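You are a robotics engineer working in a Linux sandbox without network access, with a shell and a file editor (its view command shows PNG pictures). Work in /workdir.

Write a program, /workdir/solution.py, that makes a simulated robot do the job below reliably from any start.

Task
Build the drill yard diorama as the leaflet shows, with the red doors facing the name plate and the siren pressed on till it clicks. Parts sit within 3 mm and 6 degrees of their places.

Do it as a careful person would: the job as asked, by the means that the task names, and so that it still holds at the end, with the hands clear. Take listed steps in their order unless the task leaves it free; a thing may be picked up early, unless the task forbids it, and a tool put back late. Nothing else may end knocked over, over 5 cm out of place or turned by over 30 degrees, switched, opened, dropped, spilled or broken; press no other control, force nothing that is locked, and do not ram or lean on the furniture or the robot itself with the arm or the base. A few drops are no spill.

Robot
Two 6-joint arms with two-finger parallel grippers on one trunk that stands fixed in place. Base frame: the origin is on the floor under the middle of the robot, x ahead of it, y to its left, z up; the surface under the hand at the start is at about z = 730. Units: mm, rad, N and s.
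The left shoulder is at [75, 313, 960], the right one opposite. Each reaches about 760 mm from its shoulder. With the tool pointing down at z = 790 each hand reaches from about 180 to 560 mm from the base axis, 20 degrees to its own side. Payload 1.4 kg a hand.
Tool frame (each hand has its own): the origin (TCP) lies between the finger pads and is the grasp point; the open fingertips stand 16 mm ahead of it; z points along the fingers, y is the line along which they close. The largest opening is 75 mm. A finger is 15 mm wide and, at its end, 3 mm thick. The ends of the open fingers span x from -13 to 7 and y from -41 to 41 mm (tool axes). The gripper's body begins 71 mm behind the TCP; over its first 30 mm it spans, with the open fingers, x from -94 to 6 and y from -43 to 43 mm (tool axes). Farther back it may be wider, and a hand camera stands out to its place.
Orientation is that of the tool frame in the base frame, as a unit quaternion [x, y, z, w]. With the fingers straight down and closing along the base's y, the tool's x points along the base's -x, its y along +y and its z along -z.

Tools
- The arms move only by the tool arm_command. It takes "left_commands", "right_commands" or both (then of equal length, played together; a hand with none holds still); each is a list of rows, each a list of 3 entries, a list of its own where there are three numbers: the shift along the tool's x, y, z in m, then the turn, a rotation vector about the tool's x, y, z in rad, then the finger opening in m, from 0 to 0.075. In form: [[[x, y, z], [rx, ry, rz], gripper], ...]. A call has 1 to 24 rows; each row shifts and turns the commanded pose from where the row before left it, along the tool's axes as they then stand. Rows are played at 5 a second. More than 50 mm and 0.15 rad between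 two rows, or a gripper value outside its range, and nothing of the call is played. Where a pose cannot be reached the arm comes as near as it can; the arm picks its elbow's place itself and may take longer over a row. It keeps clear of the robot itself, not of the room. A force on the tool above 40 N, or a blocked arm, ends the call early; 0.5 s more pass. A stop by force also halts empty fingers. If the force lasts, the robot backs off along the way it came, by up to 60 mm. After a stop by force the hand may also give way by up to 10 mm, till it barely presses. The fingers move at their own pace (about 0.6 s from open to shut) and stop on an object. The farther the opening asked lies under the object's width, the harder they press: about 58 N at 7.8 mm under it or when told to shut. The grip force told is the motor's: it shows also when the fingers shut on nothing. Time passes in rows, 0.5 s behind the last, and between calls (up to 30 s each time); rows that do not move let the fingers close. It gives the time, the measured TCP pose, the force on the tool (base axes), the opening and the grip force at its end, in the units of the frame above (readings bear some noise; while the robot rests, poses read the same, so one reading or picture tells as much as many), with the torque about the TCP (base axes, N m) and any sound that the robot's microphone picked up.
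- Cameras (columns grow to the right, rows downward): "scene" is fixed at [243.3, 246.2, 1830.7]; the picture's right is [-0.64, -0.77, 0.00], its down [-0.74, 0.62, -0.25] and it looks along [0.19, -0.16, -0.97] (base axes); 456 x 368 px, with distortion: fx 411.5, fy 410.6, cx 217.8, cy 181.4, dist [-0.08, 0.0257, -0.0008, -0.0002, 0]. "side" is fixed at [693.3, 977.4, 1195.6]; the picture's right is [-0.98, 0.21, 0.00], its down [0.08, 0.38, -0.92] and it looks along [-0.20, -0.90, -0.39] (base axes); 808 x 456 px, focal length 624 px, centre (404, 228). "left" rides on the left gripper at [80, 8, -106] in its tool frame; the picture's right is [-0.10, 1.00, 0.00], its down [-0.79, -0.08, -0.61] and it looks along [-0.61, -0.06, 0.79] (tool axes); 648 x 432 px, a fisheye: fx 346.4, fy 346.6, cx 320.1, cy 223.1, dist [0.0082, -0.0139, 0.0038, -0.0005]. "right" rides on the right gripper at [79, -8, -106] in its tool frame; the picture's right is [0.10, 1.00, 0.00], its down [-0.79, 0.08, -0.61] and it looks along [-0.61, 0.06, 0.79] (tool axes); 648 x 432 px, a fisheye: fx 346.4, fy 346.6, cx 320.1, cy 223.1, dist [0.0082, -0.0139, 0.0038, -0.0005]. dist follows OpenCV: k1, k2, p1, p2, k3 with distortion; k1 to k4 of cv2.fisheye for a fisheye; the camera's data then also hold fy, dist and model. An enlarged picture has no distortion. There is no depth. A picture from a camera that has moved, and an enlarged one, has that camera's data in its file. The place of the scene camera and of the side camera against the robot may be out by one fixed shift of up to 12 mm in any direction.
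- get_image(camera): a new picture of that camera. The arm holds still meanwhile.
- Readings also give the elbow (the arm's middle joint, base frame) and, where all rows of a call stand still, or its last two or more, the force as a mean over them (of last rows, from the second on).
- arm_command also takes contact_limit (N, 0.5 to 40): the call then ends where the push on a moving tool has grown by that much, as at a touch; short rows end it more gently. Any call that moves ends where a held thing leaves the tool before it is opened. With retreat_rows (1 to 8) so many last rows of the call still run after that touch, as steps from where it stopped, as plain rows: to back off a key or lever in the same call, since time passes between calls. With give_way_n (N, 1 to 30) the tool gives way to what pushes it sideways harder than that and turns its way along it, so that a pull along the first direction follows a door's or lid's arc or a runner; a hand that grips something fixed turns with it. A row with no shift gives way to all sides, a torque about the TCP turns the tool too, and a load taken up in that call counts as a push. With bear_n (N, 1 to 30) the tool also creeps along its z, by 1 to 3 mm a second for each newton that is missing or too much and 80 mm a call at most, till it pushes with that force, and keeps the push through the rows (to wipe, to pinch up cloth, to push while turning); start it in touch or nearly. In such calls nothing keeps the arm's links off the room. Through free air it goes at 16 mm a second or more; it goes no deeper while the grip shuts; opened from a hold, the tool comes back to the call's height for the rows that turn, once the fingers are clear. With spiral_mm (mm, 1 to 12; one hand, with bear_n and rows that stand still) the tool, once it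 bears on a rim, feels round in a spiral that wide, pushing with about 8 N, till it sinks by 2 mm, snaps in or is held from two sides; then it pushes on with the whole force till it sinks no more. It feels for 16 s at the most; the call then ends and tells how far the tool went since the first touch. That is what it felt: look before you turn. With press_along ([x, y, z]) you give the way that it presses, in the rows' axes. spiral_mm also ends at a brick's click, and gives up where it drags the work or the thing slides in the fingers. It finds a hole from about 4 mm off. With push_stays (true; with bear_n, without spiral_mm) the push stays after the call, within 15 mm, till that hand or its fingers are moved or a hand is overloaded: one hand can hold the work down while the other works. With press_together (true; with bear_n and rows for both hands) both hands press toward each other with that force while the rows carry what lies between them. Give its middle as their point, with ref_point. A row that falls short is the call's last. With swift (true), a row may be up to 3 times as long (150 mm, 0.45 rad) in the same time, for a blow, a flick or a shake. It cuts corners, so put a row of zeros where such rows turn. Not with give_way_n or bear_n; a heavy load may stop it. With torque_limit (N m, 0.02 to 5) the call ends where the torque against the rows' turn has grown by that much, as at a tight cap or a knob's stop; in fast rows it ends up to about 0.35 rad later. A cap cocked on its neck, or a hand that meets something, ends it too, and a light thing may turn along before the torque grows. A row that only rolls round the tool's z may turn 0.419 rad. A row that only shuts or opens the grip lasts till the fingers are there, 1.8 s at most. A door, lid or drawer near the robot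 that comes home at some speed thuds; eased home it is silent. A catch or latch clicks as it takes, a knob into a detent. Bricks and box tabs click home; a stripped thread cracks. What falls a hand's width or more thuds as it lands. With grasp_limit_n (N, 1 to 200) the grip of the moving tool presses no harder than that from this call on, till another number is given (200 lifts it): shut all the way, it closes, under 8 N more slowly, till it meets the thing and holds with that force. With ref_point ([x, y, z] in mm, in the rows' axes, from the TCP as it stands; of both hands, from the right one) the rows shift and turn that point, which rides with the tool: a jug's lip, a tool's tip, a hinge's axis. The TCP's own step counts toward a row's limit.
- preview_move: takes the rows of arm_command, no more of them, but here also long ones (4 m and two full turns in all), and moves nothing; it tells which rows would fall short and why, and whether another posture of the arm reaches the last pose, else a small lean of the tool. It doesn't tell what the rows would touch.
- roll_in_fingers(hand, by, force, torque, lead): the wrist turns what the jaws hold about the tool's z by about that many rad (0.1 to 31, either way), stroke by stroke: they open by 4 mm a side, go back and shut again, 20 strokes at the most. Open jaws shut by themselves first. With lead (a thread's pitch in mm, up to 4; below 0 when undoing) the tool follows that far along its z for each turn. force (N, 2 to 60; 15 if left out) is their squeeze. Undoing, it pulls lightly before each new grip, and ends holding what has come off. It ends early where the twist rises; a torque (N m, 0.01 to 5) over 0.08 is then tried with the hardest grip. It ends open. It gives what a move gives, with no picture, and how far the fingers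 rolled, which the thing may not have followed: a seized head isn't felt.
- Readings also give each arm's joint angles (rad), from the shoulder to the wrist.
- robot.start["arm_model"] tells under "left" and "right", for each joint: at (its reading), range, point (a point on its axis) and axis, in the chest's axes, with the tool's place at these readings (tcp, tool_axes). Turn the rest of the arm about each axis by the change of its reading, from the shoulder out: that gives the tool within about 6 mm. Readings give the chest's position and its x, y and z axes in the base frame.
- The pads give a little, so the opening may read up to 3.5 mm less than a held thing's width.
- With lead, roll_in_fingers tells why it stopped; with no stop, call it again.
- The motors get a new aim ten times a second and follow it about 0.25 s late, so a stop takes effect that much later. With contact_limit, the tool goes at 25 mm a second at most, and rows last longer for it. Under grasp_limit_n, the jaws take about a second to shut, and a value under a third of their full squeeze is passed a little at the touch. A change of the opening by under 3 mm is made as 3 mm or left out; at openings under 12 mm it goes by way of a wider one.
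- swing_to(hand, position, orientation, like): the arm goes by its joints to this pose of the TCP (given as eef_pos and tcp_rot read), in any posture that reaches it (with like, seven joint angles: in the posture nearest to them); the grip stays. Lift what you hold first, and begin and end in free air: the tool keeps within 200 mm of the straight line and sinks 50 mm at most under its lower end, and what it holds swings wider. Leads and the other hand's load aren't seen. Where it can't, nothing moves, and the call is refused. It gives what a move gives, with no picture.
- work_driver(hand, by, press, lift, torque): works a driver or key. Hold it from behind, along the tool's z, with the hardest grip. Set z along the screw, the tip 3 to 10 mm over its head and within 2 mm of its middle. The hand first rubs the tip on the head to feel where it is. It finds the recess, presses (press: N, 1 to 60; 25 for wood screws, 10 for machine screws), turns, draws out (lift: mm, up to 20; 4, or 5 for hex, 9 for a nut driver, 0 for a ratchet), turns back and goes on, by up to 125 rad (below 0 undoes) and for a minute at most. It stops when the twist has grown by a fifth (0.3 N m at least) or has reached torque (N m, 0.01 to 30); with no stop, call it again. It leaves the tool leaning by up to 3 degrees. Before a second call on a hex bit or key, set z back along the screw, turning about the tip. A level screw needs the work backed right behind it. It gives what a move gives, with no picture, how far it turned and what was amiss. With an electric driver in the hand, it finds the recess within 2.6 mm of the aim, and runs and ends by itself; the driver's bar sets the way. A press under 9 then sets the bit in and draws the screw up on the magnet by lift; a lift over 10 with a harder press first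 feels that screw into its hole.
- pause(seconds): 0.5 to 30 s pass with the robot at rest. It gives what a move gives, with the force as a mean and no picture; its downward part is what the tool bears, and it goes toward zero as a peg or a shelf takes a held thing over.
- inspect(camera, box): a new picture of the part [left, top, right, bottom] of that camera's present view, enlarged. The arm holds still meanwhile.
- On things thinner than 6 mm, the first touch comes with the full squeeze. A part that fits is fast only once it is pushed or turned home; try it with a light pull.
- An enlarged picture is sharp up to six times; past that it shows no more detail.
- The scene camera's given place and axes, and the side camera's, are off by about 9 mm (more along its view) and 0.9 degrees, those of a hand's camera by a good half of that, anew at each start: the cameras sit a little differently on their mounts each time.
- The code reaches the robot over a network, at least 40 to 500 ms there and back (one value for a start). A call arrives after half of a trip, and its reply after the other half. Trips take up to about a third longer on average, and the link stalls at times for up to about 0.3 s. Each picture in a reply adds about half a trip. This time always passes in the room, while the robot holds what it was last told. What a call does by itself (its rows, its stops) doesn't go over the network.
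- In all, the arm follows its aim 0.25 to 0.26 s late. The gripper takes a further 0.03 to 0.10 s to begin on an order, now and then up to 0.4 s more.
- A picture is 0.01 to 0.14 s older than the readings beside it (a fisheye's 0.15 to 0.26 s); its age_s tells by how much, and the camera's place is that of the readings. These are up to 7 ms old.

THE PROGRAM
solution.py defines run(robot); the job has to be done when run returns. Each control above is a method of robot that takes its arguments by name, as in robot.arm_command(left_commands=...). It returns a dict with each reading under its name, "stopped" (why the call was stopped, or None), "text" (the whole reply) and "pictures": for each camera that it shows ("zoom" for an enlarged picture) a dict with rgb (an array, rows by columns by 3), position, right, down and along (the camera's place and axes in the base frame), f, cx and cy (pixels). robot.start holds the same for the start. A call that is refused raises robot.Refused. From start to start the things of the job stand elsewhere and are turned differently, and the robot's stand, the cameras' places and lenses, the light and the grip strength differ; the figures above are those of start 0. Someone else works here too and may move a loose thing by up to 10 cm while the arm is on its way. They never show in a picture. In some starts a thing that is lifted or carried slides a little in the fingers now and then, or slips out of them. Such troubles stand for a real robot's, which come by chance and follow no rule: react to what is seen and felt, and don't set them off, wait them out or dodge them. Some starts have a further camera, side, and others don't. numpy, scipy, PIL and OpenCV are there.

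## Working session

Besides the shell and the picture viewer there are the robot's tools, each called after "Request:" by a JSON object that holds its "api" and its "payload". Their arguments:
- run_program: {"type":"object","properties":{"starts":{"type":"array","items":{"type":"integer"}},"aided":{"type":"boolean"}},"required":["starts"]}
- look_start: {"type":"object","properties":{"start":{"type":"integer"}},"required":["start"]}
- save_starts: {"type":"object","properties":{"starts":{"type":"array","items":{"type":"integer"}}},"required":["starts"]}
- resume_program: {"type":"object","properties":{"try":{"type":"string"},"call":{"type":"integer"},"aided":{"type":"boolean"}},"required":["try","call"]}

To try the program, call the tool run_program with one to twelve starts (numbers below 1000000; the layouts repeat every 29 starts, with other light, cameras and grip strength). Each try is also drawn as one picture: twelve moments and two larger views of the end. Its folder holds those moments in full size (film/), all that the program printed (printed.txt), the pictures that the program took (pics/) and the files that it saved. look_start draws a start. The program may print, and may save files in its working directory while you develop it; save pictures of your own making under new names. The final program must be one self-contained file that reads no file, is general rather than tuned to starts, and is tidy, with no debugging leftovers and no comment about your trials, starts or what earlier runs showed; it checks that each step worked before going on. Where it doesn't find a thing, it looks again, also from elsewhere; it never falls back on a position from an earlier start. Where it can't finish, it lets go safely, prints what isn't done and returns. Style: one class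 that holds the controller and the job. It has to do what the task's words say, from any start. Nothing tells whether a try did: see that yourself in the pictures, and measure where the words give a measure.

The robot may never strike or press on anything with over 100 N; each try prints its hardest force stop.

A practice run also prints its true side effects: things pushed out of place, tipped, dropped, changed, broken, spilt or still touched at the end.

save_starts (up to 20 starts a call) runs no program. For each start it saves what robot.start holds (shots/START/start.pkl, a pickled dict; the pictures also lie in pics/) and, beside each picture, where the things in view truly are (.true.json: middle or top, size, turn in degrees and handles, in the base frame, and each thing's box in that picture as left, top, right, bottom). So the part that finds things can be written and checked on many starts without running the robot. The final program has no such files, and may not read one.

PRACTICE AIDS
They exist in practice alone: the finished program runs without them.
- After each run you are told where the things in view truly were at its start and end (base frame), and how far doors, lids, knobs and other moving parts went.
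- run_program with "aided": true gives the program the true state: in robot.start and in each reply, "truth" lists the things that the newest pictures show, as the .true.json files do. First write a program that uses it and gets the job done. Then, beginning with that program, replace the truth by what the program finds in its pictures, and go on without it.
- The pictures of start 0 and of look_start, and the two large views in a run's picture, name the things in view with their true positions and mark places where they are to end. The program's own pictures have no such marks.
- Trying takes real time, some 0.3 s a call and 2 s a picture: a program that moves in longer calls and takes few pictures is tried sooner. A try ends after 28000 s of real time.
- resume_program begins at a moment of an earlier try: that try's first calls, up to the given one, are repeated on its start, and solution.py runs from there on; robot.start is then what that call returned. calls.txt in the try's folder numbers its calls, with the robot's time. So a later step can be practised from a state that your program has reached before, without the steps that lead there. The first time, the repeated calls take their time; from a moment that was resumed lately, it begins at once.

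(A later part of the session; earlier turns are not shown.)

```bash
cd /workdir; cat src/c_vision.py
```

```text
# ---------------------------------------------------------------- pictures

def view_of(picture):
    """A picture with its camera; T is the camera's pose: right, down, along and place."""
    axes = np.array([picture["right"], picture["down"], picture["along"]], float).T
    return Bag(rgb=picture["rgb"], T=pose(Rotation.from_matrix(axes).as_matrix(), picture["position"]),
               f=np.array([picture["f"], picture.get("fy", picture["f"])]),
               c=np.array([picture["cx"], picture["cy"]]) - 0.5,
               model=picture.get("model"), dist=picture.get("dist"), blurred={}, cast=np.zeros(3))


def bend(view, r):
    """How far from the picture's middle, in focal lengths, a ray of slope r lands."""
    k = view.dist
    if view.model == "fisheye":
        t = np.arctan(r)
        return t * (1 + t**2 * (k[0] + t**2 * (k[1] + t**2 * (k[2] + t**2 * k[3]))))
    if view.model == "radial":
        return r * (1 + k[0] * r**2 + k[1] * r**4)
    return r


def project(view, points):
    p = (np.asarray(points, float) - view.T[:3, 3]) @ view.T[:3, :3]
    slope = p[..., :2] / np.maximum(p[..., 2:], 1e-3)
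    r = norm(slope)[..., None] + 1e-9
    return slope / r * bend(view, r) * view.f + view.c


def rays_through(view, pixels):
    flat = (np.asarray(pixels, float) - view.c) / view.f
    slopes = np.tan(np.linspace(0, 1.4, 400))
    r = np.interp(norm(flat), bend(view, slopes), slopes)[..., None]
    return unit(np.concatenate([unit(flat) * r, np.ones_like(r)], -1)) @ view.T[:3, :3].T


def inside(view, pixels, margin=0):
    size = np.array(view.rgb.shape[1::-1])
    return ((pixels >= margin) & (pixels <= size - 1 - margin)).all(-1)


def sample(view, pixels, step=1.0):
    """The picture's colours at a table of pixels, smoothed to suit their spacing."""
    level = int(round(2 * np.log2(max(step, 1))))
    if level not in view.blurred:
        view.blurred[level] = cv2.GaussianBlur(view.rgb.astype(np.float32), (0, 0), 0.55 * 2 ** (level / 2))
    return cv2.remap(view.blurred[level], pixels.astype(np.float32), None, cv2.INTER_LINEAR,
                     borderMode=cv2.BORDER_REPLICATE)


def cast(things, eye, rays):
    """For rays from one point: how far each goes, the shaded colour it meets and that thing's number."""
    depth = np.full(len(rays), np.inf)
    colour = np.full((len(rays), 3), 140.0)
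    which = np.full(len(rays), -1)
    for number, (form, T) in enumerate(things):
        origin, local = at(inv(T), eye), rays @ T[:3, :3] + 1e-9
        low, high = (form.low - origin) / local, (form.high - origin) / local
        enter, leave = np.minimum(low, high).max(1), np.maximum(low, high).min(1)
        near = np.flatnonzero((enter <= leave) & (leave > 0) & (enter < depth))
        if not len(near):
            continue
        slant = (form.planes[:, :3] @ local[near].T).astype(np.float32)
        reach = -(form.planes @ np.r_[origin, 1]).astype(np.float32)[:, None] / slant
        enter = np.maximum.reduceat(np.where(slant < 0, reach, -np.inf), form.starts)
        leave = np.minimum.reduceat(np.where(slant > 0, reach, np.inf), form.starts)
        first = enter[~form.hole]
        for start, end in zip(enter[form.hole], leave[form.hole]):
            first = np.where((start < first + 0.05) & (first < end), end, first)
        first = np.where((first < leave[~form.hole]) & (first > 0), first, np.inf)
        piece, first = np.flatnonzero(~form.hole)[first.argmin(0)], first.min(0)
        hit = first < depth[near]
        own = (form.owner[:, None] == piece[hit]) | form.hole[form.owner, None]
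        plane = ((reach[:, hit] == first[hit]) & own).argmax(0)
        up = form.planes[plane, :3] @ T[2, :3] * np.where(form.hole[form.owner[plane]], -1, 1)
        depth[near[hit]], which[near[hit]] = first[hit], number
        colour[near[hit]] = form.colours[plane] * (0.72 + 0.28 * up)[:, None]
    return depth, colour, which


def edge_points(view, things, others, step, most):
    """Points on the things' visible edges, with the colours expected across each."""
    eye = view.T[:3, 3]
    ends = []
    for form, T in things:
        facing = np.einsum("eij,ej->ei", form.edges[:, 2:], at(inv(T), eye) - form.edges[:, 0]) > 0
        shown = form.sharp & (facing.any(1) | form.hollow) | (facing[:, 0] != facing[:, 1]) & ~form.hollow
        ends.append(at(T, form.edges[shown, :2].reshape(-1, 3)).reshape(-1, 2, 3))
    a, b = np.vstack(ends).transpose(1, 0, 2)
    length = norm(unit(a - eye) - unit(b - eye)) * view.f[0]
    total = np.cumsum(length)
    spacing = max(2 * step, total[-1] / (6 * most))
    marks = np.arange(0.5, total[-1] / spacing) * spacing
    edge = np.minimum(np.searchsorted(total, marks), len(a) - 1)
    points = b[edge] + (a - b)[edge] * ((total[edge] - marks) / length[edge])[:, None]
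    keep = np.flatnonzero(inside(view, project(view, points), 3 * step))
    distance = norm(points[keep] - eye)
    for forms, give in ((things, 0.25), (others, 3)):
        shown = cast(forms, eye, unit(points[keep] - eye))[0] > distance - give
        keep, distance = keep[shown], distance[shown]
    length, keep = len(keep) * spacing, keep[np.linspace(0, len(keep) - 1, min(len(keep), most)).astype(int)]
    points, tangent = points[keep], unit(b - a)[edge[keep]]
    normal = unit(np.cross(points - eye, tangent))
    pitch = norm(points - eye) * step / view.f[0]
    across = points[:, None] + (normal * pitch[:, None])[:, None] * np.arange(-2.5, 3)[:, None]
    rays = unit(across.reshape(-1, 3) - eye)
    (depth, colours, _), (behind, background, _) = cast(things, eye, rays), cast(others, eye, rays)
    colours = np.where((depth < behind + 3)[:, None], colours, background).reshape(-1, 6, 3)
    return Bag(points=points, tangent=tangent, normal=normal, pitch=pitch, colours=colours, length=length)


OPPONENT = np.array([[0.33, 0.33, 0.33], [2.7, -2.7, 0], [1.25, 1.25, -2.5]], np.float32).T


def edge_likeness(view, e, step, reach):
    """How well the picture matches each expected edge, for shifts of -reach to reach steps across it."""
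    pixel = project(view, e.points)
    across = project(view, e.points + e.normal * e.pitch[:, None]) - pixel
    along = unit(project(view, e.points + e.tangent * 0.1) - pixel) * 1.5 * step
    line = pixel[:, None] + across[:, None] * np.arange(-reach - 3.5, reach + 4)[:, None]
    seen = sum(sample(view, line + along[:, None] * k, step) for k in (-1, 0, 1)) / 3
    window = np.lib.stride_tricks.sliding_window_view
    level = window(seen.mean(2), 8, 1).mean(2) + 12
    seen = window(np.diff(seen, axis=1) @ OPPONENT, 7, 1)
    steps = np.pad(np.diff(e.colours, axis=1) @ OPPONENT, ((0, 0), (2, 2), (0, 0)))
    wanted = 0.3 * steps[:, :-2] + 0.4 * steps[:, 1:-1] + 0.3 * steps[:, 2:]
    wanted = (wanted / (e.colours.mean((1, 2)) + 12)[:, None, None]).transpose(0, 2, 1)
    strength = (wanted**2).sum((1, 2))
    match = np.einsum("nsck,nck->ns", seen, wanted) / level
    energy = np.einsum("nsck,nsck->ns", seen, seen) / level**2
    likeness = np.maximum(2 * match / (strength[:, None] + energy + 0.001), 0) ** 2
    return likeness * inside(view, line[:, 4:-3]), strength / (strength + 0.01)


DRAWS = np.random.default_rng(0).normal(size=(3000, 6)) * np.linspace(0, 1.4, 3000)[:, None] ** 0.3


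def settle(likeness, weight, slopes, rest, pull, twist, width):
    """From a first twist on, draw the edges to the likeliest shifts nearby. Returns twist and information."""
    shifts = np.arange(likeness.shape[1]) - likeness.shape[1] // 2
    for width in np.geomspace(max(width, 1.0), 0.9, 7):
        near = likeness * np.exp(-0.5 * ((shifts - (slopes @ twist)[:, None]) / width) ** 2)
        mass = near.sum(1) + 1e-9
        goal = slopes @ twist + 1.5 * (near @ shifts / mass - slopes @ twist)
        trust = weight * near.max(1) ** 2 / (near.max(1) + 0.1)
        trust *= min(1, 60 / (trust.sum() + 1e-9)) / (0.45 * width) ** 2
        information = slopes.T @ (slopes * trust[:, None])
        twist = np.linalg.solve(information + pull, slopes.T @ (trust * goal) + pull @ rest)
    return twist, information


def fit(view, things, others, pivot, prior, most=260):
    """Move the things as one, within the prior covariance, till their edges match the picture.

    Returns the motion, its twist about the pivot, the picture's information on that twist,
    how much edge is in view, the share of it that matches (0 to 1) and the length of that in pixels.
    """
    pull = np.linalg.inv(prior)
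    motion, twist, doubt = np.eye(4), np.zeros(6), prior
    result = Bag(motion=motion, twist=twist, information=np.zeros((6, 6)), edges=0.0, match=0.0, support=0.0)
    scale = view.f[0] / np.mean([norm(T[:3, 3] - view.T[:3, 3]) for _, T in things])
    size = max(np.sort(form.high - form.low)[1] for form, _ in things) * scale
    finest = max(1.0, min(scale / 4, size / 30))
    step = finest
    for stage in range(3):
        moved = [(form, motion @ T) for form, T in things]
        centre = pivot + twist[:3]
        if stage == 0:
            lever = norm(things[0][1][:3, 3] - pivot) + size / scale / 2
            doubt_px = scale * np.sqrt(max(np.diag(prior)[:3]) + max(np.diag(prior)[3:]) * lever**2)
            step = np.clip(doubt_px / 5, finest, max(size / 22, finest))
        else:
            step = max(finest, step / 2.2) if stage == 1 else finest
        e = edge_points(view, moved, others, step, most if stage else most * 2 // 3)
        if len(e.points) < 8:
            return result
        slopes = np.c_[e.normal, np.cross(e.points - centre, e.normal)] / e.pitch[:, None]
        sway = np.sqrt(np.einsum("ni,ij,nj->n", slopes, doubt, slopes))
        reach = int(np.clip(2.5 * sway.max(), 6, 45))
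        likeness, weight = edge_likeness(view, e, step, reach)
        firsts, width = [np.zeros(6)], 2.0 if stage == 1 else 1.3
        if stage == 0 and sway.mean() > 1.2:
            width = np.clip(sway.mean() / 4, 1.2, 3)
            soft = cv2.GaussianBlur(likeness.astype(np.float32), (int(4 * width) | 1, 1), width * 0.8)
            soft = np.pad(soft * weight[:, None].astype(np.float32), ((0, 0), (1, 1)))
            draws = DRAWS @ np.linalg.cholesky(prior).T
            column = np.clip((slopes @ draws.T + reach + 1.5).astype(np.int32), 0, 2 * reach + 2)
            firsts = draws[np.argsort(-np.take_along_axis(soft, column, 1).sum(0))[:6]]
        best = None
        for first in firsts:
            change, information = settle(likeness, weight, slopes, -twist, pull, first, width)
            column = np.clip(slopes @ change + reach, 0, 2 * reach)
            close = np.exp(-0.5 * ((np.arange(2 * reach + 1) - column[:, None]) / 1.2) ** 2)
            match = weight @ (likeness * close).max(1) / (weight.sum() + 1e-9)
            merit = match - 0.004 * (twist + change) @ pull @ (twist + change)
            if best is None or merit > best[0]:
                best = merit, match, change, information
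        _, match, change, information = best
        motion = about(centre, change) @ motion
        twist = np.r_[at(motion, pivot) - pivot, turn_of(motion)]
        doubt = np.linalg.inv(information + pull)
    error, span = 0.12 + 0.2 / scale, np.ptp(e.points, axis=0).max()  # errors that all edges may share
    ray = unit(e.points.mean(0) - view.T[:3, 3])
    shared = spread(error, error / span / DEG)
    shared[:3, :3] += np.outer(ray, ray) * (2.5 * error * view.f[0] / scale / span) ** 2
    damping = np.linalg.inv(np.eye(6) + information @ shared)
    twist = np.linalg.solve(damping @ information + pull, damping @ (information + pull) @ twist)
    return Bag(motion=about(pivot, twist), twist=twist, information=damping @ information, edges=weight.sum(),
               match=match, support=max(match - 0.1, 0) * weight.mean() * e.length)


def tints(rgb):
    """Brightness, red against green and yellow against blue, as logarithms."""
    return np.log(np.asarray(rgb, np.float32) + 8) @ np.array([[1 / 3, 1, 0.5], [1 / 3, -1, 0.5], [1 / 3, 0, -1]], np.float32)


TINT_SCALE = np.array([0.3, 0.14, 0.16], np.float32)


def seen_tints(view, points, grain):
    """The tints that a table of points shows, over spots of grain mm, freed of the camera's colour cast."""
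    step = grain * view.f[0] / norm(points - view.T[:3, 3]).mean()
    return tints(sample(view, project(view, points), step)) - view.cast


def balance(view, things, plain):
    """Take the picture's colour cast from where it shows the thing with the number plain."""
    height, width = view.rgb.shape[:2]
    pixels = np.stack(np.meshgrid(np.linspace(5, width - 5, 28), np.linspace(5, height - 5, 24)), -1)
    _, colour, which = cast(things, view.T[:3, 3], rays_through(view, pixels).reshape(-1, 3))
    if (which == plain).sum() > 25:
        view.cast = np.median((tints(sample(view, pixels, 2)).reshape(-1, 3) - tints(colour))[which == plain], 0)


def agreement(view, sort, T, others, shade=0.25):
    """The share of a thing that is in plain view, and the share of that which has the right colours."""
    eye = view.T[:3, 3]
    spots = at(T, sort.form.low + SPOTS * (sort.form.high - sort.form.low))
    rays = unit(spots - eye)
    depth, colour, which = cast([(sort.form, T)], eye, rays)
    own = which == 0
    shown = own & (cast(others, eye, rays)[0] > depth) & inside(view, project(view, spots))
    if shown.sum() < 12:
        return 0.0, 0.0
    wanted, seen = tints(colour[shown]), seen_tints(view, spots[None, shown], 1.5)[0]
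    wanted[:, 0] += np.clip(np.median(seen[:, 0] - wanted[:, 0]), -shade, 0)  # it may lie in shade
    wanted[:, 1:] *= np.clip((seen * wanted)[:, 1:].sum() / ((wanted[:, 1:] ** 2).sum() + 1e-6), 1, 1.5)
    off = (seen - wanted) / np.hypot(TINT_SCALE, wanted * (0, 0.2, 0.2))
    return shown.sum() / own.sum(), np.exp(-(off**2).sum(1) / 8).mean()


SPOTS = np.random.default_rng(1).random((500, 3))


def level_grid(centre, half, cell):
    xs, ys = (np.arange(-(h // cell), h // cell + 1) * cell for h in np.ones(2) * half)
    return centre + np.stack([*np.meshgrid(xs, ys), np.zeros((len(ys), len(xs)))], -1)


def patches(view, sort, centre, half, known, count):
    """The likeliest places, on a level around the centre, where a sort's key colour shows outside known things."""
    cell = np.clip(sort.radius / 25, 1.5, 5)
    grid, eye = level_grid(centre, half, cell), view.T[:3, 3]
    off = seen_tints(view, grid, 1.5)[..., None, :] - tints(np.multiply([sort.key, GREY, CLOTH], 0.95))
    sharp = norm(off / (0.3, 0.04, 0.04))
    coarse = grid[::3, ::3]
    free = cast(known, eye, unit(coarse.reshape(-1, 3) - eye))[2].reshape(coarse.shape[:2]) < 0
    free = cv2.resize(cv2.erode(free.astype(np.uint8), np.ones((3, 3))), grid.shape[1::-1])
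    likeness = np.exp(-0.5 * norm(off[..., 0, :] / TINT_SCALE) ** 2) * (sharp.argmin(-1) == 0)
    likeness *= free * inside(view, project(view, grid))
    width = min(sort.radius, 1.5 * sort.form.high[0]) / cell
    heat = cv2.GaussianBlur(likeness.astype(np.float32), (0, 0), width / 2)
    peaks = np.argwhere((heat == cv2.dilate(heat, np.ones((int(width) | 1,) * 2))) & (heat > 0.008))
    return [grid[i, j] for i, j in sorted(peaks, key=lambda p: -heat[p[0], p[1]])[:count]]


def guesses(view, sort, rest, centre, half, ground, count=2):
    """The poses of a thing, lying in one way on the level of the centre, whose drawings best match the picture."""
    cell, eye = max(sort.radius / 16, 1.0), view.T[:3, 3]
    middle = at(rest, sort.middle)
    grid = level_grid(centre + Z * middle[2], np.add(half, 1.2 * sort.radius), cell)
    seen = np.ascontiguousarray(seen_tints(view, grid, cell) / TINT_SCALE, np.float32)
    patch = level_grid(centre + Z * middle[2], 1.2 * sort.radius, cell / 2)
    size = (len(patch) + 1) // 2
    rays = unit(patch.reshape(-1, 3) - eye)
    behind = cast(ground, eye, rays)[1]
    period = 360 // len(sort.turns) if abs(rest[2, 2]) > 0.99 else 360
    found = []
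    for yaw in np.arange(0, period, 15):
        T = shift(centre) @ spin(Z, yaw * DEG) @ shift(-middle[0], -middle[1], 0) @ rest
        _, colour, which = cast([(sort.form, T)], eye, rays)
        drawn = np.where(which[:, None] == 0, colour, behind).reshape(patch.shape).astype(np.float32)
        drawn = tints(cv2.GaussianBlur(drawn, (0, 0), 1.1)[::2, ::2]) / TINT_SCALE
        mask = cv2.dilate((which == 0).reshape(patch.shape[:2]).astype(np.uint8), np.ones((11, 11)))[::2, ::2]
        score = np.nan_to_num(cv2.matchTemplate(seen, drawn, cv2.TM_CCOEFF_NORMED, mask=mask), posinf=0)
        i, j = np.unravel_index(score.argmax(), score.shape)
        found.append((score[i, j], shift(grid[i + size // 2, j + size // 2] - centre - Z * middle[2]) @ T))
    return sorted(found, key=lambda guess: -guess[0])[:count]


def mosaic(whole, parts):
    """Enlarged pictures of one camera, joined into a single one."""
    f = parts[0].f
    corners = np.array([(corner - p.c) / p.f * f for p in parts for corner in (np.zeros(2), p.rgb.shape[1::-1])])
    size = tuple(np.ptp(corners, axis=0).astype(int))
    view = Bag(T=whole.T, f=f, c=-corners.min(0), model=None, dist=None, blurred={}, cast=whole.cast)
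    pixels = np.stack(np.meshgrid(*map(np.arange, size)), -1)
    view.rgb = sample(whole, project(whole, whole.T[:3, 3] + rays_through(view, pixels))).astype(np.uint8)
    for p in parts:
        warp = np.c_[np.diag(f / p.f), view.c - p.c * f / p.f]
        cv2.warpAffine(p.rgb, warp, size, view.rgb, borderMode=cv2.BORDER_TRANSPARENT)
    return view
```

```bash
cd /workdir; cat src/d_arm.py src/e_belief.py
```

```text
# ---------------------------------------------------------------- arms (mm, rad)

SIDES = {"left": 1, "right": -1}
AXES = np.array([Z, Y, Y, Y, X, Z])
UPPER_ARM, FOREARM, WRIST, HAND = 264, (245, 60), 74, np.array([-44, 0, -166.3])
LINKS = [np.eye(4), shift(20, 0, 0), shift(0, 0, UPPER_ARM) @ spin(Y, -np.pi / 2),
         shift(FOREARM[0], 0, FOREARM[1]) @ spin(Y, -np.pi / 2), shift(0, 0, -WRIST), np.eye(4)]
LOW = np.array([-1.6, -1.3, 0.38, -1.536, -1.536, -2.059])
HIGH = np.array([1.6, 2.05, 2.9, 1.536, 1.536, 2.059])
STIFFNESS = np.array([80, 80, 80, 10, 10, 10]) * 1000.0  # N mm per rad
FRICTION = np.array([5, 23, 13, 10, 13, 13]) / 1000  # how far a joint trails its command
JERK = np.array([2.5, 3.5, 4.5, 2.5, 2.5, 2.5]) / 1000  # how exactly it stops
LIFT = np.eye(6)[1]  # the joint that lowers the tool


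def shoulder(side):
    return np.array([60, 300 * side, 960.0])


def links(side, joints):
    """The frames of the six links and of the tool, for one posture or a stack of postures."""
    frames = [shift(shoulder(side))]
    for k, (link, axis) in enumerate(zip(LINKS, AXES)):
        frames.append(frames[-1] @ link @ spin(axis, joints[..., k]))
    return frames[1:] + [frames[-1] @ shift(HAND) @ DOWN]


def tool_at(side, joints):
    return links(side, joints)[-1]


def jacobian(side, joints, pivot):
    frames = np.stack(links(side, joints)[:6], -3)
    axes = np.einsum("...kij,kj->...ki", frames[..., :3, :3], AXES)
    shifts = np.cross(axes, pivot[..., None, :] - frames[..., :3, 3])
    return np.swapaxes(np.concatenate([shifts, axes], -1), -1, -2)


def joints_for(side, T):
    """The posture for a pose of the tool, or for a stack of them; not a number where it is too far."""
    level = T @ DOWN
    wrist = at(level, -HAND) - shoulder(side)
    yaw = np.arctan2(wrist[..., 1], wrist[..., 0])
    M = spin(Z, -yaw) @ level
    pitch = np.arctan2(M[..., 0, 2], M[..., 2, 2])
    out = norm(wrist[..., :2]) - LINKS[1][0, 3] + WRIST * np.sin(pitch)
    up = wrist[..., 2] + WRIST * np.cos(pitch)
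    fore = np.hypot(*FOREARM)
    cosine = (out**2 + up**2 - UPPER_ARM**2 - fore**2) / (2 * UPPER_ARM * fore)
    bent = np.arccos(np.where(abs(cosine) <= 1, cosine, np.nan))
    lean = np.arctan2(out, up) - np.arctan2(fore * np.sin(bent), UPPER_ARM + fore * cosine)
    elbow = bent + np.arctan2(FOREARM[1], FOREARM[0])
    return np.stack([yaw, lean, elbow, pitch - lean - elbow + np.pi, -np.arcsin(np.clip(M[..., 1, 2], -1, 1)),
                     np.arctan2(M[..., 1, 0], M[..., 1, 1])], -1)


def friction(side, joints):
    """The joints' friction; that of the lifting joint grows with the arm's reach."""
    reach = norm(links(side, joints)[4][..., :2, 3] - shoulder(side)[:2])
    return FRICTION * (1 + LIFT * (reach[..., None] / 400 - 1))


def strain(joints):
    """A cost that grows near the joints' ends and is infinite past them."""
    room = np.nan_to_num(np.minimum(joints - LOW, HIGH - joints), nan=-1)
    return np.where(room.min(-1) > 0.035, (np.maximum(1 - room / 0.3, 0) ** 2).sum(-1), np.inf)


def hand_balls(inner, outer):
    """Balls (x, y, z, radius) in the tool's frame that cover the hand while its opening changes."""
    levels = np.array(FINGER)[::-1]
    balls = [(x, y, -72, 14) for x in (-5, -44, -83) for y in (-32, 0, 32)]
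    balls += [(-44, 0, z, 33) for z in (-100, -133, -166)] + [(-80, 0, -98, 16), (88, 0, -117, 23)]
    balls += [(x, 0, -117, 11) for x in (0, 20, 40, 60)]
    for z in (16, 10, 2, -9, -20, -30, -40, -50, -60):
        back, near, far = (np.interp(z, levels[:, 0], column) for column in levels.T[1:])
        balls += [(x, side * y, z, 0) for x in np.linspace(FINGER_FRONT, back, 2 + int(-back / 22))
                  for y in (inner / 2 + near, outer / 2 + far) for side in (-1, 1)]
    return np.array(balls)


def arm_balls(side, joints, hand):
    """The middles of the balls that cover a whole arm, and their radii."""
    frames = links(side, joints)
    fore = [(x, 0, FOREARM[1], 38) for x in (65, 125, 185, 245)]
    parts = ((frames[2], np.array(fore)), (frames[3], np.array([(0, 0, -40, 38), (55, 0, -WRIST, 38)])), (frames[6], hand))
    return (np.concatenate([at(T, balls[:, :3]) for T, balls in parts], -2),
            np.concatenate([balls[:, 3] for _, balls in parts]))


def gap_to(things, points, radii=0.0, most=40):
    """For each set of balls, the least gap to the blocks of the things (kind, pose), up to a most."""
    gap = np.full(len(points), float(most))
    if not len(points):
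        return gap
    pad = np.max(radii) + most
    low, high = points.min(1) - pad, points.max(1) + pad
    for sort, T in things:
        for block in sort.blocks:
            middle, half = at(T, block.mean(0)), (block[1] - block[0]) / 2
            extent = abs(T[:3, :3]) @ half
            near = ((low < middle + extent) & (high > middle - extent)).all(1)
            beyond = abs((points[near] - middle) @ T[:3, :3]) - half
            a, b, c = np.moveaxis(beyond, -1, 0)
            outside = np.sqrt(np.maximum(a, 0) ** 2 + np.maximum(b, 0) ** 2 + np.maximum(c, 0) ** 2)
            distance = outside + np.minimum(np.maximum(np.maximum(a, b), c), 0)
            gap[near] = np.minimum(gap[near], (distance - radii).min(1))
    return gap


def pinched(motion):
    """Of a part's motion in the tool's frame, what shut fingers allow: two shifts and a swing."""
    return about(PINCH, np.r_[at(motion, PINCH) - PINCH, turn_of(motion)] * (1, 0, 1, 0, 1, 0))


def opening_for(sort):
    return min(75, sort.width + 20)


def grasps_of(sort):
    """The tool's poses in a part's frame for holding it, and for taking it.

    A part that is out of reach otherwise is taken askew; it turns into the hold `settled` as the fingers shut.
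    """
    if sort.grasps is None:
        lowest = min(z for _, z in sort.spots)
        spots = list(itertools.product(sort.sides, sort.spots, np.arange(-180, 180, 7.5)))
        places = np.array([spin(Z, side * DEG) @ shift(x, 0, z) for side, (x, z), _ in spots])
        leans = spin(Y, np.array([lean for *_, lean in spots]) * DEG) @ DOWN @ shift(-PINCH)
        x, z = np.array([spot for _, spot, _ in spots]).T

        def clear(tools, opening):
            balls = hand_balls(opening, opening)
            return gap_to([(sort, np.eye(4))], at(tools, balls[:, :3]), balls[:, 3]) > 3

        held = clear(places @ leans, sort.width + 12)
        places, leans, x, z = places[held], leans[held], x[held], z[held]
        takes, settled, extra = [], [], []
        for yaw, roll in itertools.product(*(np.unique(np.linspace(-most, most, 5)) for most in sort.slants)):
            tools = places @ spin(Z, yaw * DEG) @ spin(X, roll * DEG) @ leans
            fits = np.flatnonzero(clear(tools, 75) & (z > lowest) if yaw or roll else np.ones(len(z)))
            takes, settled = takes + [tools[fits]], settled + [fits]
            extra += [3.5 * bool(yaw or roll) + (yaw**2 + roll**2) / 150] * len(fits)
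        costs = 2.5 * (x / sort.form.high[0]) ** 2 + 1.5 * (z - lowest) / sort.form.high[2]
        costs += sort.round * 24 * np.maximum(abs((places @ leans)[:, 2, :3] @ GAZE) - 0.88, 0)  # seen end on, it hides its tilt
        sort.grasps = Bag(holds=places @ leans, costs=costs,
                          takes=np.vstack(takes), settled=np.concatenate(settled), extra=np.array(extra))
    return sort.grasps


def pushes_of(sort, T):
    """Ways for a fingertip to push a part: where it meets the part, its own way, and where the part then lies."""
    along, middle, gyration = T[:3, abs(T[2, :3]).argmin()], at(T, sort.middle), 0.7 * sort.radius
    pushes = []
    for yaw, share, length in itertools.product(range(0, 360, 30), (-0.7, 0, 0.7), (20, 40, 65)):
        way = at(spin(Z, yaw * DEG), unit(along * (1, 1, 0)))
        aside = np.cross(Z, way)
        behind = middle + aside * share * np.ptp(at(T, sort.corners) @ aside) / 2 - 100 * way
        distance = cast([(sort.form, T)], behind, way[None])[0][0]
        if np.isfinite(distance):
            contact, motion = behind + distance * way, np.eye(4)
            for _ in range(8):
                lever = np.cross(Z, at(motion, contact) - at(motion, middle)) / gyration
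                slide = np.linalg.solve(np.eye(3) + np.outer(lever, lever), way * length / 8)
                motion = about(at(motion, middle), np.r_[slide, Z * (lever @ slide) / gyration]) @ motion
            pushes.append(Bag(contact=contact, way=way, length=length, place=motion @ T))
    return pushes


# The tool's poses that have the tip of its shut fingers at the origin.
POINTERS = np.array([spin(Z, toward * DEG) @ spin(Y, lean * DEG) @ spin(Z, yaw * DEG) @ DOWN @ shift(0, 0, -15)
                     for lean in (0, 20, 35, 48) for toward in range(0, 360, 30 if lean else 360) for yaw in range(0, 360, 30)])


# ---------------------------------------------------------------- the job

JOINT_OFFSETS = np.array([0.8, 2, 2, 2.4, 0.8, 2.4]) * DEG  # how far a joint may lie from its reading
JOINT_PLAY = np.array([0.12, 0.12, 0.14, 0.16, 0.14, 0.25]) * DEG  # the part of that which changes with each move
PARKED = {"left": (0.6, -0.36, 2.2, 1.3, 0, -0.8), "right": (-0.1, -0.36, 2.2, 1.3, 0, -0.8)}
CARRYING_GRIP, PRESSING_GRIP = 18, 58  # N; the hollow parts stand no hard grip
CLICKS = ("click", "snap")  # what the microphone makes of the siren's catch
SLIPS = [(drop, 0) for drop in (-5, 0, 6, 12, 18)] + [(0, swing) for swing in range(-90, 91, 12)]  # mm, degrees
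TILT_DOUBT = 0.035  # rad by which the hand may lean other than planned
HOVER = 4.5  # mm over the mouth of a seat
REGRASP = 6  # the cost of setting a part down on the way, against those of strain and of narrow gaps
WORKPLACE = (470, 270)  # half the length and width of the area around the board in which parts are sought


class Builder:
    """Builds the diorama with whichever arm suits each part.

    Arms, cameras and things are nodes, each with a pose in its parent's frame. One Kalman filter holds the
    doubt about them all, so every picture both places the things and corrects the arms' readings.
    """

    def __init__(self, robot):
        self.robot = robot
        self.nodes, self.doubt = [], np.zeros((0, 0))
        self.arms = [self.add_arm(name) for name in SIDES]
        self.scene = self.add_camera("scene", None, spread(12, 0.7))
        self.trunk = self.add_thing(TRUNK, known=True)
        self.board = self.add_thing(BOARD)
        self.table, self.base = self.add_thing(TABLE, self.board), self.add_thing(BASE, self.board)
        self.leaflet = self.add_thing(LEAFLET)
        self.parts = [self.add_thing(sort)
                      for sort in (BUTT, SHELL, ROOF, STOREY, STOREY, STOREY, DECK, SIREN, POST, POST)]
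        self.steps, self.tried = [], []
        self.surveyed = self.suspect = self.reviewed = False
        for sort, below, site, depth, play in STEPS:
            self.steps.append(Bag(sort=sort, below=None if below is None else self.steps[below], site=shift(site),
                                  depth=depth, play=play, part=None))

    # ------------------------------------------------------------ what is where

    def add_node(self, doubt, parent=None, **traits):
        slot = slice(len(self.doubt), len(self.doubt) + len(doubt))
        self.doubt = block_diag(self.doubt, doubt)
        self.nodes.append(Bag(**{"T": np.eye(4), "side": 0, "sort": None, **traits}, slot=slot, parent=parent))
        return self.nodes[-1]

    def add_arm(self, name):
        arm = self.add_node(np.diag(np.r_[JOINT_OFFSETS, JOINT_PLAY] ** 2), name=name, side=SIDES[name],
                            errors=np.zeros(12), sag=np.zeros(6), drag=np.ones(6), opening=75.0, load=None, hold=None,
                            step=None)
        self.read(arm, self.robot.start)
        arm.command = arm.joints
        arm.camera = self.add_camera(name, arm, spread(4.6, 0.4))
        return arm

    def add_camera(self, name, arm, doubt):
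        lens = view_of(self.robot.start["pictures"][name])
        T = inv(tool_at(arm.side, arm.joints)) @ lens.T if arm else lens.T
        return self.add_node(doubt, arm, name=name, lens=lens, T=T)

    def add_thing(self, sort, parent=None, known=False):
        return self.add_node(spread(0.01, 0.001), parent, sort=sort, plain=sort, known=known,
                             faces=np.zeros((4, 3)), hints=[], stops=[], sought=0, shoved=0, presses=0,
                             absent=False, clicked=False, score=0.3)

    def posture(self, arm):
        return arm.joints + arm.errors[:6] + arm.errors[6:]

    def where(self, node):
        if node.side:
            return tool_at(node.side, self.posture(node))
        return self.where(node.parent) @ node.T if node.parent else node.T

    def move_node(self, node, T, doubt, parent=None):
        """Believe a thing to be at the pose T, with a doubt of its own given in the room's axes."""
        frame = self.where(parent) if parent else np.eye(4)
        axes = np.kron(np.eye(2), frame[:3, :3])
        node.T, node.parent, node.known = inv(frame) @ T, parent, True
        self.doubt[node.slot], self.doubt[:, node.slot] = 0, 0
        self.doubt[node.slot, node.slot] = axes.T @ doubt @ axes

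    def loosen(self, node, mm, degrees):
        self.doubt[node.slot, node.slot] += spread(mm, degrees)

    def slopes(self, node, pivot):
        """How a node's pose, as a twist about the pivot, depends on all the filter's unknowns."""
        slopes = self.slopes(node.parent, pivot) if node.parent else np.zeros((6, len(self.doubt)))
        if node.side:
            slopes[:, node.slot] = np.tile(jacobian(node.side, self.posture(node), pivot), 2)
        else:
            R = self.where(node.parent)[:3, :3] if node.parent else np.eye(3)
            slopes[:, node.slot] = np.block([[R, skew(self.where(node)[:3, 3] - pivot) @ R], [0 * R, R]])
        return slopes

    def correct(self, slopes, twist, information):
        """Take in a fit whose prior was the filter's own doubt."""
        gain = self.doubt @ slopes.T
        prior = slopes @ gain
        change = gain @ np.linalg.solve(prior, twist)
        self.doubt -= gain @ information @ np.linalg.inv(np.eye(6) + prior @ information) @ gain.T
        self.doubt = (self.doubt + self.doubt.T) / 2
        for node in self.nodes:
            if node.side:
                node.errors += change[node.slot]
                continue
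            step, axis = change[node.slot], node.T[:3, 2]
            if node.sort and node.sort.round:
                step[3:] -= axis * (axis @ step[3:])
            node.T = about(node.T[:3, 3], step) @ node.T

    def things(self, *without):
        return [node for node in self.nodes if node.sort and node.known and not any(node is n for n in without)]

    def built(self, part):
        return any(part is step.part for step in self.steps)

    def covered(self, part):
        return any(other.parent is part for other in self.parts)

    def obstacles(self, *without):
        return [(thing.sort, self.where(thing)) for thing in self.things(*without)]

    def scenery(self, camera, *without):
        """All that may show in a camera's picture, as forms with poses."""
        forms = [(sort.form, T) for sort, T in self.obstacles(*without)]
        arm = camera.parent
        return forms + [(fingers(round(arm.width)), self.where(arm))] if arm else forms
```

```bash
cd /workdir; cat src/f_motion.py src/h_plan.py
```

```text
    # ------------------------------------------------------------ moving

    def read(self, arm, reply):
        raw, side = reply[f"{arm.name}_joint angles"], arm.side
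        joints = np.array([-side * raw[0], raw[1], raw[3], raw[4], side * (raw[5] - np.pi / 2), side * raw[6]])
        tip = tool_at(side, joints)[:3, 3]
        arm.joints = joints + np.linalg.pinv(jacobian(side, joints, tip)[:3], 0.02) @ (reply[f"{arm.name}_eef_pos"] - tip)
        arm.width, arm.force = reply[f"{arm.name}_grip_width"], np.array(reply[f"{arm.name}_wrist_force"])

    def send(self, arm, commands, **options):
        """Play commanded postures, in as many rows and calls as they need."""
        postures = [arm.command]
        for goal in commands:
            step = twist_between(*tool_at(arm.side, np.array([postures[-1], goal])))
            postures += list(np.linspace(postures[-1], goal, int(max(norm(step[:3]) / 46, norm(step[3:]) / 0.14)) + 2)[1:])
        poses = tool_at(arm.side, np.array(postures))
        rows = [[(T[:3, 3] / 1000).tolist(), turn_of(T).tolist(), arm.opening / 1000] for T in inv(poses[:-1]) @ poses[1:]]
        for first in range(0, len(rows), 24):
            before = arm.joints
            reply = self.robot.arm_command(**{f"{arm.name}_commands": rows[first:first + 24]}, **options)
            self.read(arm, reply)
            self.shake(arm, np.abs(arm.joints - before))
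            arm.command = arm.joints if reply["stopped"] else postures[min(first + 24, len(rows))]
            if arm.load and any(sound in reply["text"] for sound in CLICKS):
                arm.load.clicked = True
            short = norm(tool_at(arm.side, arm.command)[:3, 3] - reply[f"{arm.name}_eef_pos"])
            if "out of reach" in reply["text"] and short > 30:
                arm.command = arm.joints + arm.sag
                raise RuntimeError(f"the {arm.name} arm does not reach that far")
            if reply["stopped"]:
                if arm.load and "left the tool" in reply["stopped"]:
                    self.lose(arm.load)
                raise RuntimeError(f"the {arm.name} arm was stopped: {reply['stopped']}")

    def shake(self, arm, travel):
        """The farther a joint has moved, the less of what was known about its play still holds."""
        keep = np.exp(-travel / (travel + 0.01) * 0.5 - travel / 0.3)
        play = np.arange(arm.slot.start + 6, arm.slot.stop)
        arm.errors[6:] *= keep
        self.doubt[play] *= keep[:, None]
        self.doubt[:, play] *= keep
        self.doubt[play, play] += (1 - keep**2) * JOINT_PLAY**2

    def follow(self, arm, path, pace=36, free=True):
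        """Go along true postures, at so many mm a row, each joint led by as much as its friction holds it back."""
        path = np.vstack([self.posture(arm), path])
        poses = tool_at(arm.side, path)
        steps = np.array([twist_between(A, B) for A, B in zip(poses, poses[1:])])
        way = np.r_[0, np.cumsum(np.maximum(norm(steps[:, :3]), 280 * norm(steps[:, 3:])) + 1e-6)]
        count = int(way[-1] / pace + 2.2)
        marks = np.cumsum(np.minimum(np.minimum(np.arange(count) + 1.0, count - np.arange(count) - 0.3), 2.2))
        goals = np.array([np.interp(marks / marks[-1] * way[-1], way, angles) for angles in path.T]).T
        goals += arm.joints - path[0]
        senses = np.sign(np.diff(goals, axis=0, prepend=[arm.joints]).round(5))
        commands = goals + arm.sag + senses * arm.drag * friction(arm.side, goals)
        self.send(arm, [*commands, commands[-1]])
        if free:
            if not close(tool_at(arm.side, goals[-1]), tool_at(arm.side, arm.joints), 35, 7):
                self.ease(arm)
                raise RuntimeError(f"the {arm.name} arm is held back")
            missed = np.clip(goals[-1] - arm.joints, -0.02, 0.02)
            arm.sag = np.clip(arm.sag + 0.45 * missed * abs(senses[-1]), -0.04, 0.04)
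            arm.drag = np.clip(arm.drag + 0.12 * missed * senses[-1] / FRICTION, 0.5, 1.7)

    def line(self, arm, *goals, pace=14):
        """Take the tool straight to a pose, or from pose to pose."""
        poses = [self.where(arm)]
        for T in goals:
            count = int(norm(T[:3, 3] - poses[-1][:3, 3]) / 8) + 2
            poses += [blend(poses[-1], T, share) for share in np.linspace(0, 1, count)[1:]]
        path = joints_for(arm.side, np.array(poses[1:]))
        if np.isnan(path).any():
            raise RuntimeError(f"the {arm.name} arm does not reach that far")
        self.follow(arm, np.clip(path - self.offsets(arm), LOW, HIGH) + self.offsets(arm), pace)

    def rise(self, arm, mm):
        self.follow(arm, self.raised(arm, self.posture(arm), self.where(arm)[2, 3] + mm), 14)

    def offsets(self, arm):
        return self.posture(arm) - arm.joints

    def sinking(self, arm, point):
        """How the lifting joint turns, and how a point then moves, for each mm that it lowers the point."""
        way = jacobian(arm.side, self.posture(arm), point)[:3] @ LIFT
        return LIFT / -way[2], way / -way[2]

    def nudge(self, arm, now, goal, slack, way=-Z):
        """The joint steps that best bring a pose that rides with the tool to its goal, and the present miss.

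        A joint that starts to move stops inexactly, so those that are not needed stay stuck.
        slack is the miss that does not matter, in mm and degrees: across the way, along it, in tilt and about z.
        """
        shear = np.eye(6)
        shear[:2, 2] = way[:2]
        weights = shear / np.array([slack[0], slack[0], slack[1], slack[2] * DEG, slack[2] * DEG, slack[3] * DEG])[:, None]
        miss, slopes = weights @ twist_between(now, goal), weights @ jacobian(arm.side, self.posture(arm), now[:3, 3])
        options = []
        for used in itertools.product((0, 1), repeat=6):
            columns = slopes * used
            step = np.linalg.solve(columns.T @ columns + 30 * np.eye(6), columns.T @ miss)
            step = np.clip(arm.joints + step, np.minimum(LOW, arm.joints), np.maximum(HIGH, arm.joints)) - arm.joints
            options.append((((miss - slopes @ step) ** 2).sum() + 0.6 * ((columns * JERK) ** 2).sum(), step))
        return min(options, key=lambda option: option[0])[1], norm(miss)

    def grip(self, arm, opening, **options):
        arm.opening = opening
        self.send(arm, [arm.command] * 2, **options)

    def ease(self, arm):
        """Stop pushing on whatever the tool touches."""
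        self.send(arm, [arm.joints + arm.sag] * 2)

    def gaps(self, arm, postures, hand, obstacles):
        """For each posture, the gap between the arm and the obstacles, the trunk or the parked other arm."""
        other = next(other for other in self.arms if other is not arm)
        hand = hand + np.outer(norm(hand[:, :3] - PINCH), (0, 0, 0, TILT_DOUBT))
        robot = [(GUARD, np.eye(4)), (PARKED_HAND, tool_at(other.side, np.array(PARKED[other.name])))]
        return np.concatenate([np.minimum(gap_to(obstacles, *arm_balls(arm.side, batch, hand)),
                                          gap_to(robot, *arm_balls(arm.side, batch - self.offsets(arm), hand)))
                               for batch in np.array_split(postures, len(postures) // 1000 + 1)])

    def raised(self, arm, joints, z):
        """A posture like the given one with the tool at least so high, drawn in or leant as far as that takes."""
        T = tool_at(arm.side, joints)
        if z <= T[2, 3]:
            return joints
        out, across = spin(Z, joints[0])[:3, :2].T
        changes = list(itertools.product((0, 20, 45, 80, 130, -40), (0, 12, 25, 40)))
        poses = np.array([about(T[:3, 3], np.r_[Z * (z - T[2, 3]) - out * back, -across * lean * DEG]) @ T
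                          for back, lean in changes])
        postures = joints_for(arm.side, poses)
        costs = 0.2 * strain(postures - self.offsets(arm)) + np.abs(changes) @ (1 / 50, 1 / 15)
        return postures[costs.argmin()] if np.isfinite(costs.min()) else joints

    def ways(self, arm, start, goal):
        """Ways between two postures, the lowest first, but none down among the parts while one of them is lost."""
        A, B = tool_at(arm.side, np.array([start, goal]))
        low, high = sorted((A[2, 3], B[2, 3]))
        floor = TABLE_Z + (0 if all(part.known for part in self.parts) else 120)
        for rise, back in itertools.product((0, 25, 55), (75, 115)):  # a load stays low till it is beside a high goal
            z, top = max(A[2, 3] + rise, floor), shift(back * unit((A - B)[:3, 3] * (1, 1, 0))) @ B
            stops = joints_for(arm.side, np.array([shift(0, 0, z - B[2, 3]) @ top, top]))
            if arm.load and B[2, 3] > z + 50 and np.isfinite(strain(stops - self.offsets(arm))).all():
                yield [start, self.raised(arm, start, z), *stops, goal]
        if low > floor:
            yield [start, goal]
        for rise in (0, 25, 50, 85, 130, 190):
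            z = max(min(high + rise, low + 260), floor)
            yield [start, self.raised(arm, start, z), self.raised(arm, goal, z), goal]

    def detours(self, arm, start, goal):
        """Ways through postures picked at random."""
        heights = tool_at(arm.side, np.array([start, goal]))[:, 2, 3]
        for _ in range(50):
            first, last = (self.raised(arm, end, np.random.uniform(z + 15, heights.max() + 120))
                           for end, z in zip((start, goal), heights))
            between = np.random.normal((first + last) / 2 - 0.15 * LIFT, 0.25)
            yield [start, first, np.clip(between, LOW + 0.1, HIGH - 0.1), last, goal]

    def travel(self, arm, goal, opening=None, parking=False):
        """Go to a posture by the lowest way that keeps the arm and its load clear of everything."""
        if np.isnan(goal).any():
            raise RuntimeError(f"the {arm.name} arm does not reach that far")
        for other in self.arms:
            if other is not arm and not parking:
                self.park(other)
        opening = arm.opening if opening is None or arm.load else opening
        hand = hand_balls(*((arm.width,) * 2 if arm.load else sorted((arm.width, opening))))
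        if arm.load:
            hand = np.r_[hand, np.pad(at(arm.load.T, arm.load.sort.skin), ((0, 0), (0, 1)))]
        start, obstacles = self.posture(arm), self.obstacles(arm.load)
        ends = tool_at(arm.side, np.array([start, goal]))[:, :2, 3]
        for plans in (self.ways, self.detours):
            ways = []
            for stops in plans(arm, start, goal):
                path = np.vstack([np.linspace(a, b, int(np.abs(b - a).max() / 0.025) + 2) for a, b in zip(stops, stops[1:])])
                gaps = self.gaps(arm, path, hand, obstacles)
                away = norm(tool_at(arm.side, path)[:, None, :2, 3] - ends)
                wanted = np.minimum((gaps[[0, -1]] - 2 + 0.2 * away).min(1), 18)
                ways.append(((gaps - wanted).min(), (gaps - np.minimum(wanted, 5)).min(), path))
                if ways[-1][0] >= 0:
                    break
            _, spare, path = max(ways, key=lambda way: min(way[0], 0) + 3 * min(way[1], 0))
            if spare > -2:
                arm.opening = opening
                return self.follow(arm, path)
        raise RuntimeError(f"the {arm.name} arm has no free way")

    def park(self, arm):
        goal = np.array(PARKED[arm.name])
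        if np.abs(arm.joints - goal).max() > 0.1:
            self.travel(arm, goal + self.offsets(arm), parking=True)

    # ------------------------------------------------------------ planning

    def costs_at(self, arm, part, places, grasps, least=1.2):
        """What each grasp costs at each place, in each of the part's like turns; infinite where it cannot be made."""
        tools = places[:, None, None] @ part.sort.turns[:, None] @ grasps
        size, tools = tools.shape[:3], tools.reshape(-1, 4, 4)
        costs = np.where(tools[:, 2, 2] < 0.1, 1.5 * (1 + tools[:, 2, 2]), np.inf)
        gaze = tools[:, 2, :3] @ GAZE  # a level view tells little of where a small part is
        costs += part.sort.round * 5 * np.maximum(0.55 + gaze * abs(gaze), 0) + 10 * np.maximum(gaze, 0)
        still = np.eye(4)
        stages = ((still, still), (still, shift(0, 0, -45)), (shift(0, 0, 24), still))
        for lift, back in stages:
            left = np.isfinite(costs)
            costs[left] += 0.4 * strain(joints_for(arm.side, lift @ tools[left] @ back) - self.offsets(arm))
        hand, obstacles = hand_balls(part.sort.width, opening_for(part.sort)), self.obstacles(part)
        for lift, back in stages:
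            left = np.isfinite(costs)
            gaps = self.gaps(arm, joints_for(arm.side, lift @ tools[left] @ back), hand, obstacles)
            costs[left] += np.where(gaps > least, 2.5 * np.maximum(1 - gaps / 10, 0) ** 2, np.inf)
        return costs.reshape(size)

    def put_costs(self, arm, part, places, holds, least=1.2):
        """The same for places of which the first is the seat.

        A nearly straight arm cannot be steered finely enough for that, and pressing the siren on needs a stiff one.
        """
        costs = self.costs_at(arm, part, places, holds, least)
        tools = places[0] @ part.sort.turns[:, None] @ holds
        postures = joints_for(arm.side, tools)
        costs[0] += 25 * np.fmax(0.95 - postures[..., 2], 0) ** 2
        if part.sort is SIREN:
            slopes = jacobian(arm.side, postures, tools[..., :3, 3])[..., :3, :]
            softness = norm((slopes * slopes[..., 2:, :] / STIFFNESS).sum(-1))
            costs[0] += 3 * np.fmax(softness - 3, 0) ** 2
        return costs

    def free_spots(self, part):
        """Points on the board, well apart, with room for a part."""
        sort, board = part.sort, self.where(self.board)
        spots = at(board, [(x, y, BOARD_HEIGHT) for x in range(-330, 331, 15) for y in range(-120, 121, 15)])
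        room = gap_to(self.obstacles(part, self.board, self.table), spots[:, None] + Z * 15, most=200)
        edge = (BOARD.form.high[:2] - abs(at(inv(board), spots)[:, :2])).min(1)
        holder = norm(spots[:, :2] - at(board, (*np.mean(HOLDER_SITES, 0), 0))[:2]) - 50
        reach = norm(sort.form.high[:2])
        merit = np.minimum(np.minimum(room, holder) - reach, 45) - 0.03 * norm(spots[:, :2] - (330, 0))
        merit[(np.minimum(room, holder) < reach + 8) | (edge < 0.7 * reach + 4)] = -np.inf
        chosen = []
        while len(chosen) < 10 and np.isfinite(merit.max()):
            chosen.append(spots[merit.argmax()])
            merit[norm(spots - chosen[-1]) < 65] = -np.inf
        return chosen

    def rests_for(self, part, rests):
        """Poses on the board for a part that lies in one of the given ways."""
        sort = part.sort
        return [shift(spot) @ spin(Z, yaw * DEG) @ shift(-at(rest, sort.middle) * (1, 1, 0)) @ rest
                for spot in self.free_spots(part) for rest in rests
                for yaw in range(0, 360 // len(sort.turns) if rest[2, 2] > 0.99 else 360, 60 if sort.round else 30)]

    def stations(self, part):
        """Poses in which a part can be set down to be taken anew; a post stands safely only in a socket."""
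        sort = part.sort
        if sort is POST:
            return [self.seat(step) for step in self.steps if step.sort is POST and not step.part]
        upright = self.where(part)[2, 2] > 0.9 and not part.parent.side
        return self.rests_for(part, [T for T in sort.rests if T[2, 2] > 0.9 or abs(T[2, 2]) < 0.1 and not upright])

    def shunning(self, poses, shunned):
        """A cost for poses that are like those which have been tried."""
        likeness = (4 * (poses * T)[..., :3, :3].sum((-1, -2)) - 12 - norm((poses - T)[..., :3, 3]) / 100 for T in shunned)
        return 1.5 * sum(map(np.exp, likeness), np.zeros(poses.shape[:-2]))

    def route(self, part, step, staged):
        """The places for a part, its seat first, and what remains to be paid from each place and from each hold."""
        places = np.array([self.seat(step)] + (self.stations(part) if staged else []))
        grasps = grasps_of(part.sort)
        costs = np.array([self.put_costs(arm, part, places, grasps.holds).min(1) for arm in self.arms])
        remaining = np.r_[0, np.full(len(places) - 1, np.inf)]
        toll = REGRASP + 2 * self.shunning(places[:, None] @ part.sort.turns, part.stops).max(1)
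        for _ in range(4):
            onward = (costs + remaining[:, None]).min(1) + grasps.costs
            totals = costs + onward[:, None]
            least = totals.min((0, 2))
            choice = (totals <= least[:, None] + 2).sum((0, 2))  # a grasp without neighbours may be missed by a hair
            remaining[1:] = (least + toll + 3 / choice)[1:]
        return Bag(places=places, remaining=remaining, onward=onward)

    def plan_pick(self, part, step, shunned):
        """The arm, the tool's pose in the part's frame for taking it, and the hold that this gives, if there are any."""
        grasps = grasps_of(part.sort)
        here = np.array([self.costs_at(arm, part, self.where(part)[None], grasps.takes)[0] for arm in self.arms])
        here += self.shunning(self.where(part) @ part.sort.turns[:, None] @ grasps.takes, shunned)
        for staged in (False, True):
            costs = here + grasps.extra + self.route(part, step, staged).onward[:, None, grasps.settled]
            if costs.min() < REGRASP + 2 or not np.isfinite(here.min()):
                break
        if not np.isfinite(costs.min()):
            return None
        side, way, grasp = np.unravel_index(costs.argmin(), costs.shape)
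        way = part.sort.turns[way]
        return self.arms[side], way @ grasps.takes[grasp], way @ grasps.holds[grasps.settled[grasp]]

    def plan_shove(self, part, step):
        """The arm, the tool's poses and the push that bring a part to where a hand can take it."""
        sort, T, others = part.sort, self.where(part), self.obstacles(part)
        pushes = pushes_of(sort, T)
        room = gap_to(others, at(np.array([T] + [push.place for push in pushes]), sort.skin) + 3 * Z)
        pushes = [push for push, gap in zip(pushes, room[1:]) if gap > min(room[0], 1) - 1]
        places, grasps = np.array([push.place for push in pushes]), grasps_of(sort)
        some = np.random.permutation(len(grasps.takes))[:1500 // len(sort.turns)]
        choice = sum(np.exp(-self.costs_at(arm, part, places, grasps.takes[some]) - onward[some]).sum((1, 2))
                     for arm, onward in zip(self.arms, grasps.extra + self.route(part, step, True).onward[:, grasps.settled]))
        costs = norm(places[:, :2, 3] - (330, 0)) / 40 - np.log(choice + 1e-12)
        hand, plans = hand_balls(0, 0), []
        for push, cost in sorted(zip(pushes, costs), key=lambda pair: pair[1]):
            if plans and cost > min(plan[0] for plan in plans):
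                break
            for arm, rise in itertools.product(self.arms, (0, 0.6 * (at(T, sort.corners)[:, 2].max() - push.contact[2]))):
                start = shift(push.contact + Z * rise - 11 * push.way) @ POINTERS
                tools = np.array([shift(0, 0, 45) @ start, start, shift((11 + push.length) * push.way) @ start])
                postures = joints_for(arm.side, tools)
                efforts = 0.4 * strain(postures - self.offsets(arm)).sum(0) + 3 * (1 + start[:, 2, 2])
                for stage, place in zip(postures, (T, T, shift(15 * push.way) @ push.place)):
                    left = np.isfinite(efforts)
                    gaps = self.gaps(arm, stage[left], hand, others + [(sort, place)])
                    efforts[left] += np.where(gaps > 2, 2.5 * np.maximum(1 - gaps / 8, 0) ** 2, np.inf)
                if np.isfinite(efforts.min()):
                    plans.append((cost + efforts.min() + rise / 20, arm, tools[:, efforts.argmin()], push))
        if not plans:
            raise RuntimeError(f"no hand gets at the {sort.name}")
        return min(plans, key=lambda plan: plan[0])[1:]

    def plan_put(self, arm, shunned):
        """Where the load goes, held as it is, if anywhere: the node that bears it, the pose in its frame and the fit."""
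        part, step = arm.load, arm.step
        for staged in (False, True):
            route = self.route(part, step, True) if staged else Bag(places=self.seat(step)[None], remaining=np.zeros(1))
            costs = self.put_costs(arm, part, route.places, inv(part.T)[None], 0)[..., 0] + route.remaining[:, None]
            costs += self.shunning(route.places[:, None] @ part.sort.turns @ inv(part.T), shunned)
            costs[0] += 4 * len(shunned)
            if costs.min() < REGRASP + 2:
                break
        if not np.isfinite(costs.min()):
            return None
        place, way = np.unravel_index(costs.argmin(), costs.shape)
        flat = place and part.sort is not POST
        bearer, depth, play = (self.board, 0, 6) if flat else (self.bearer(step), step.depth, step.play)
        return Bag(bearer=bearer, site=inv(self.where(bearer)) @ route.places[place] @ part.sort.turns[way],
                   depth=depth, play=play)

    def bearer(self, step):
        return step.below.part if step.below else self.base

    def seat(self, step):
        return self.where(self.bearer(step)) @ step.site
```

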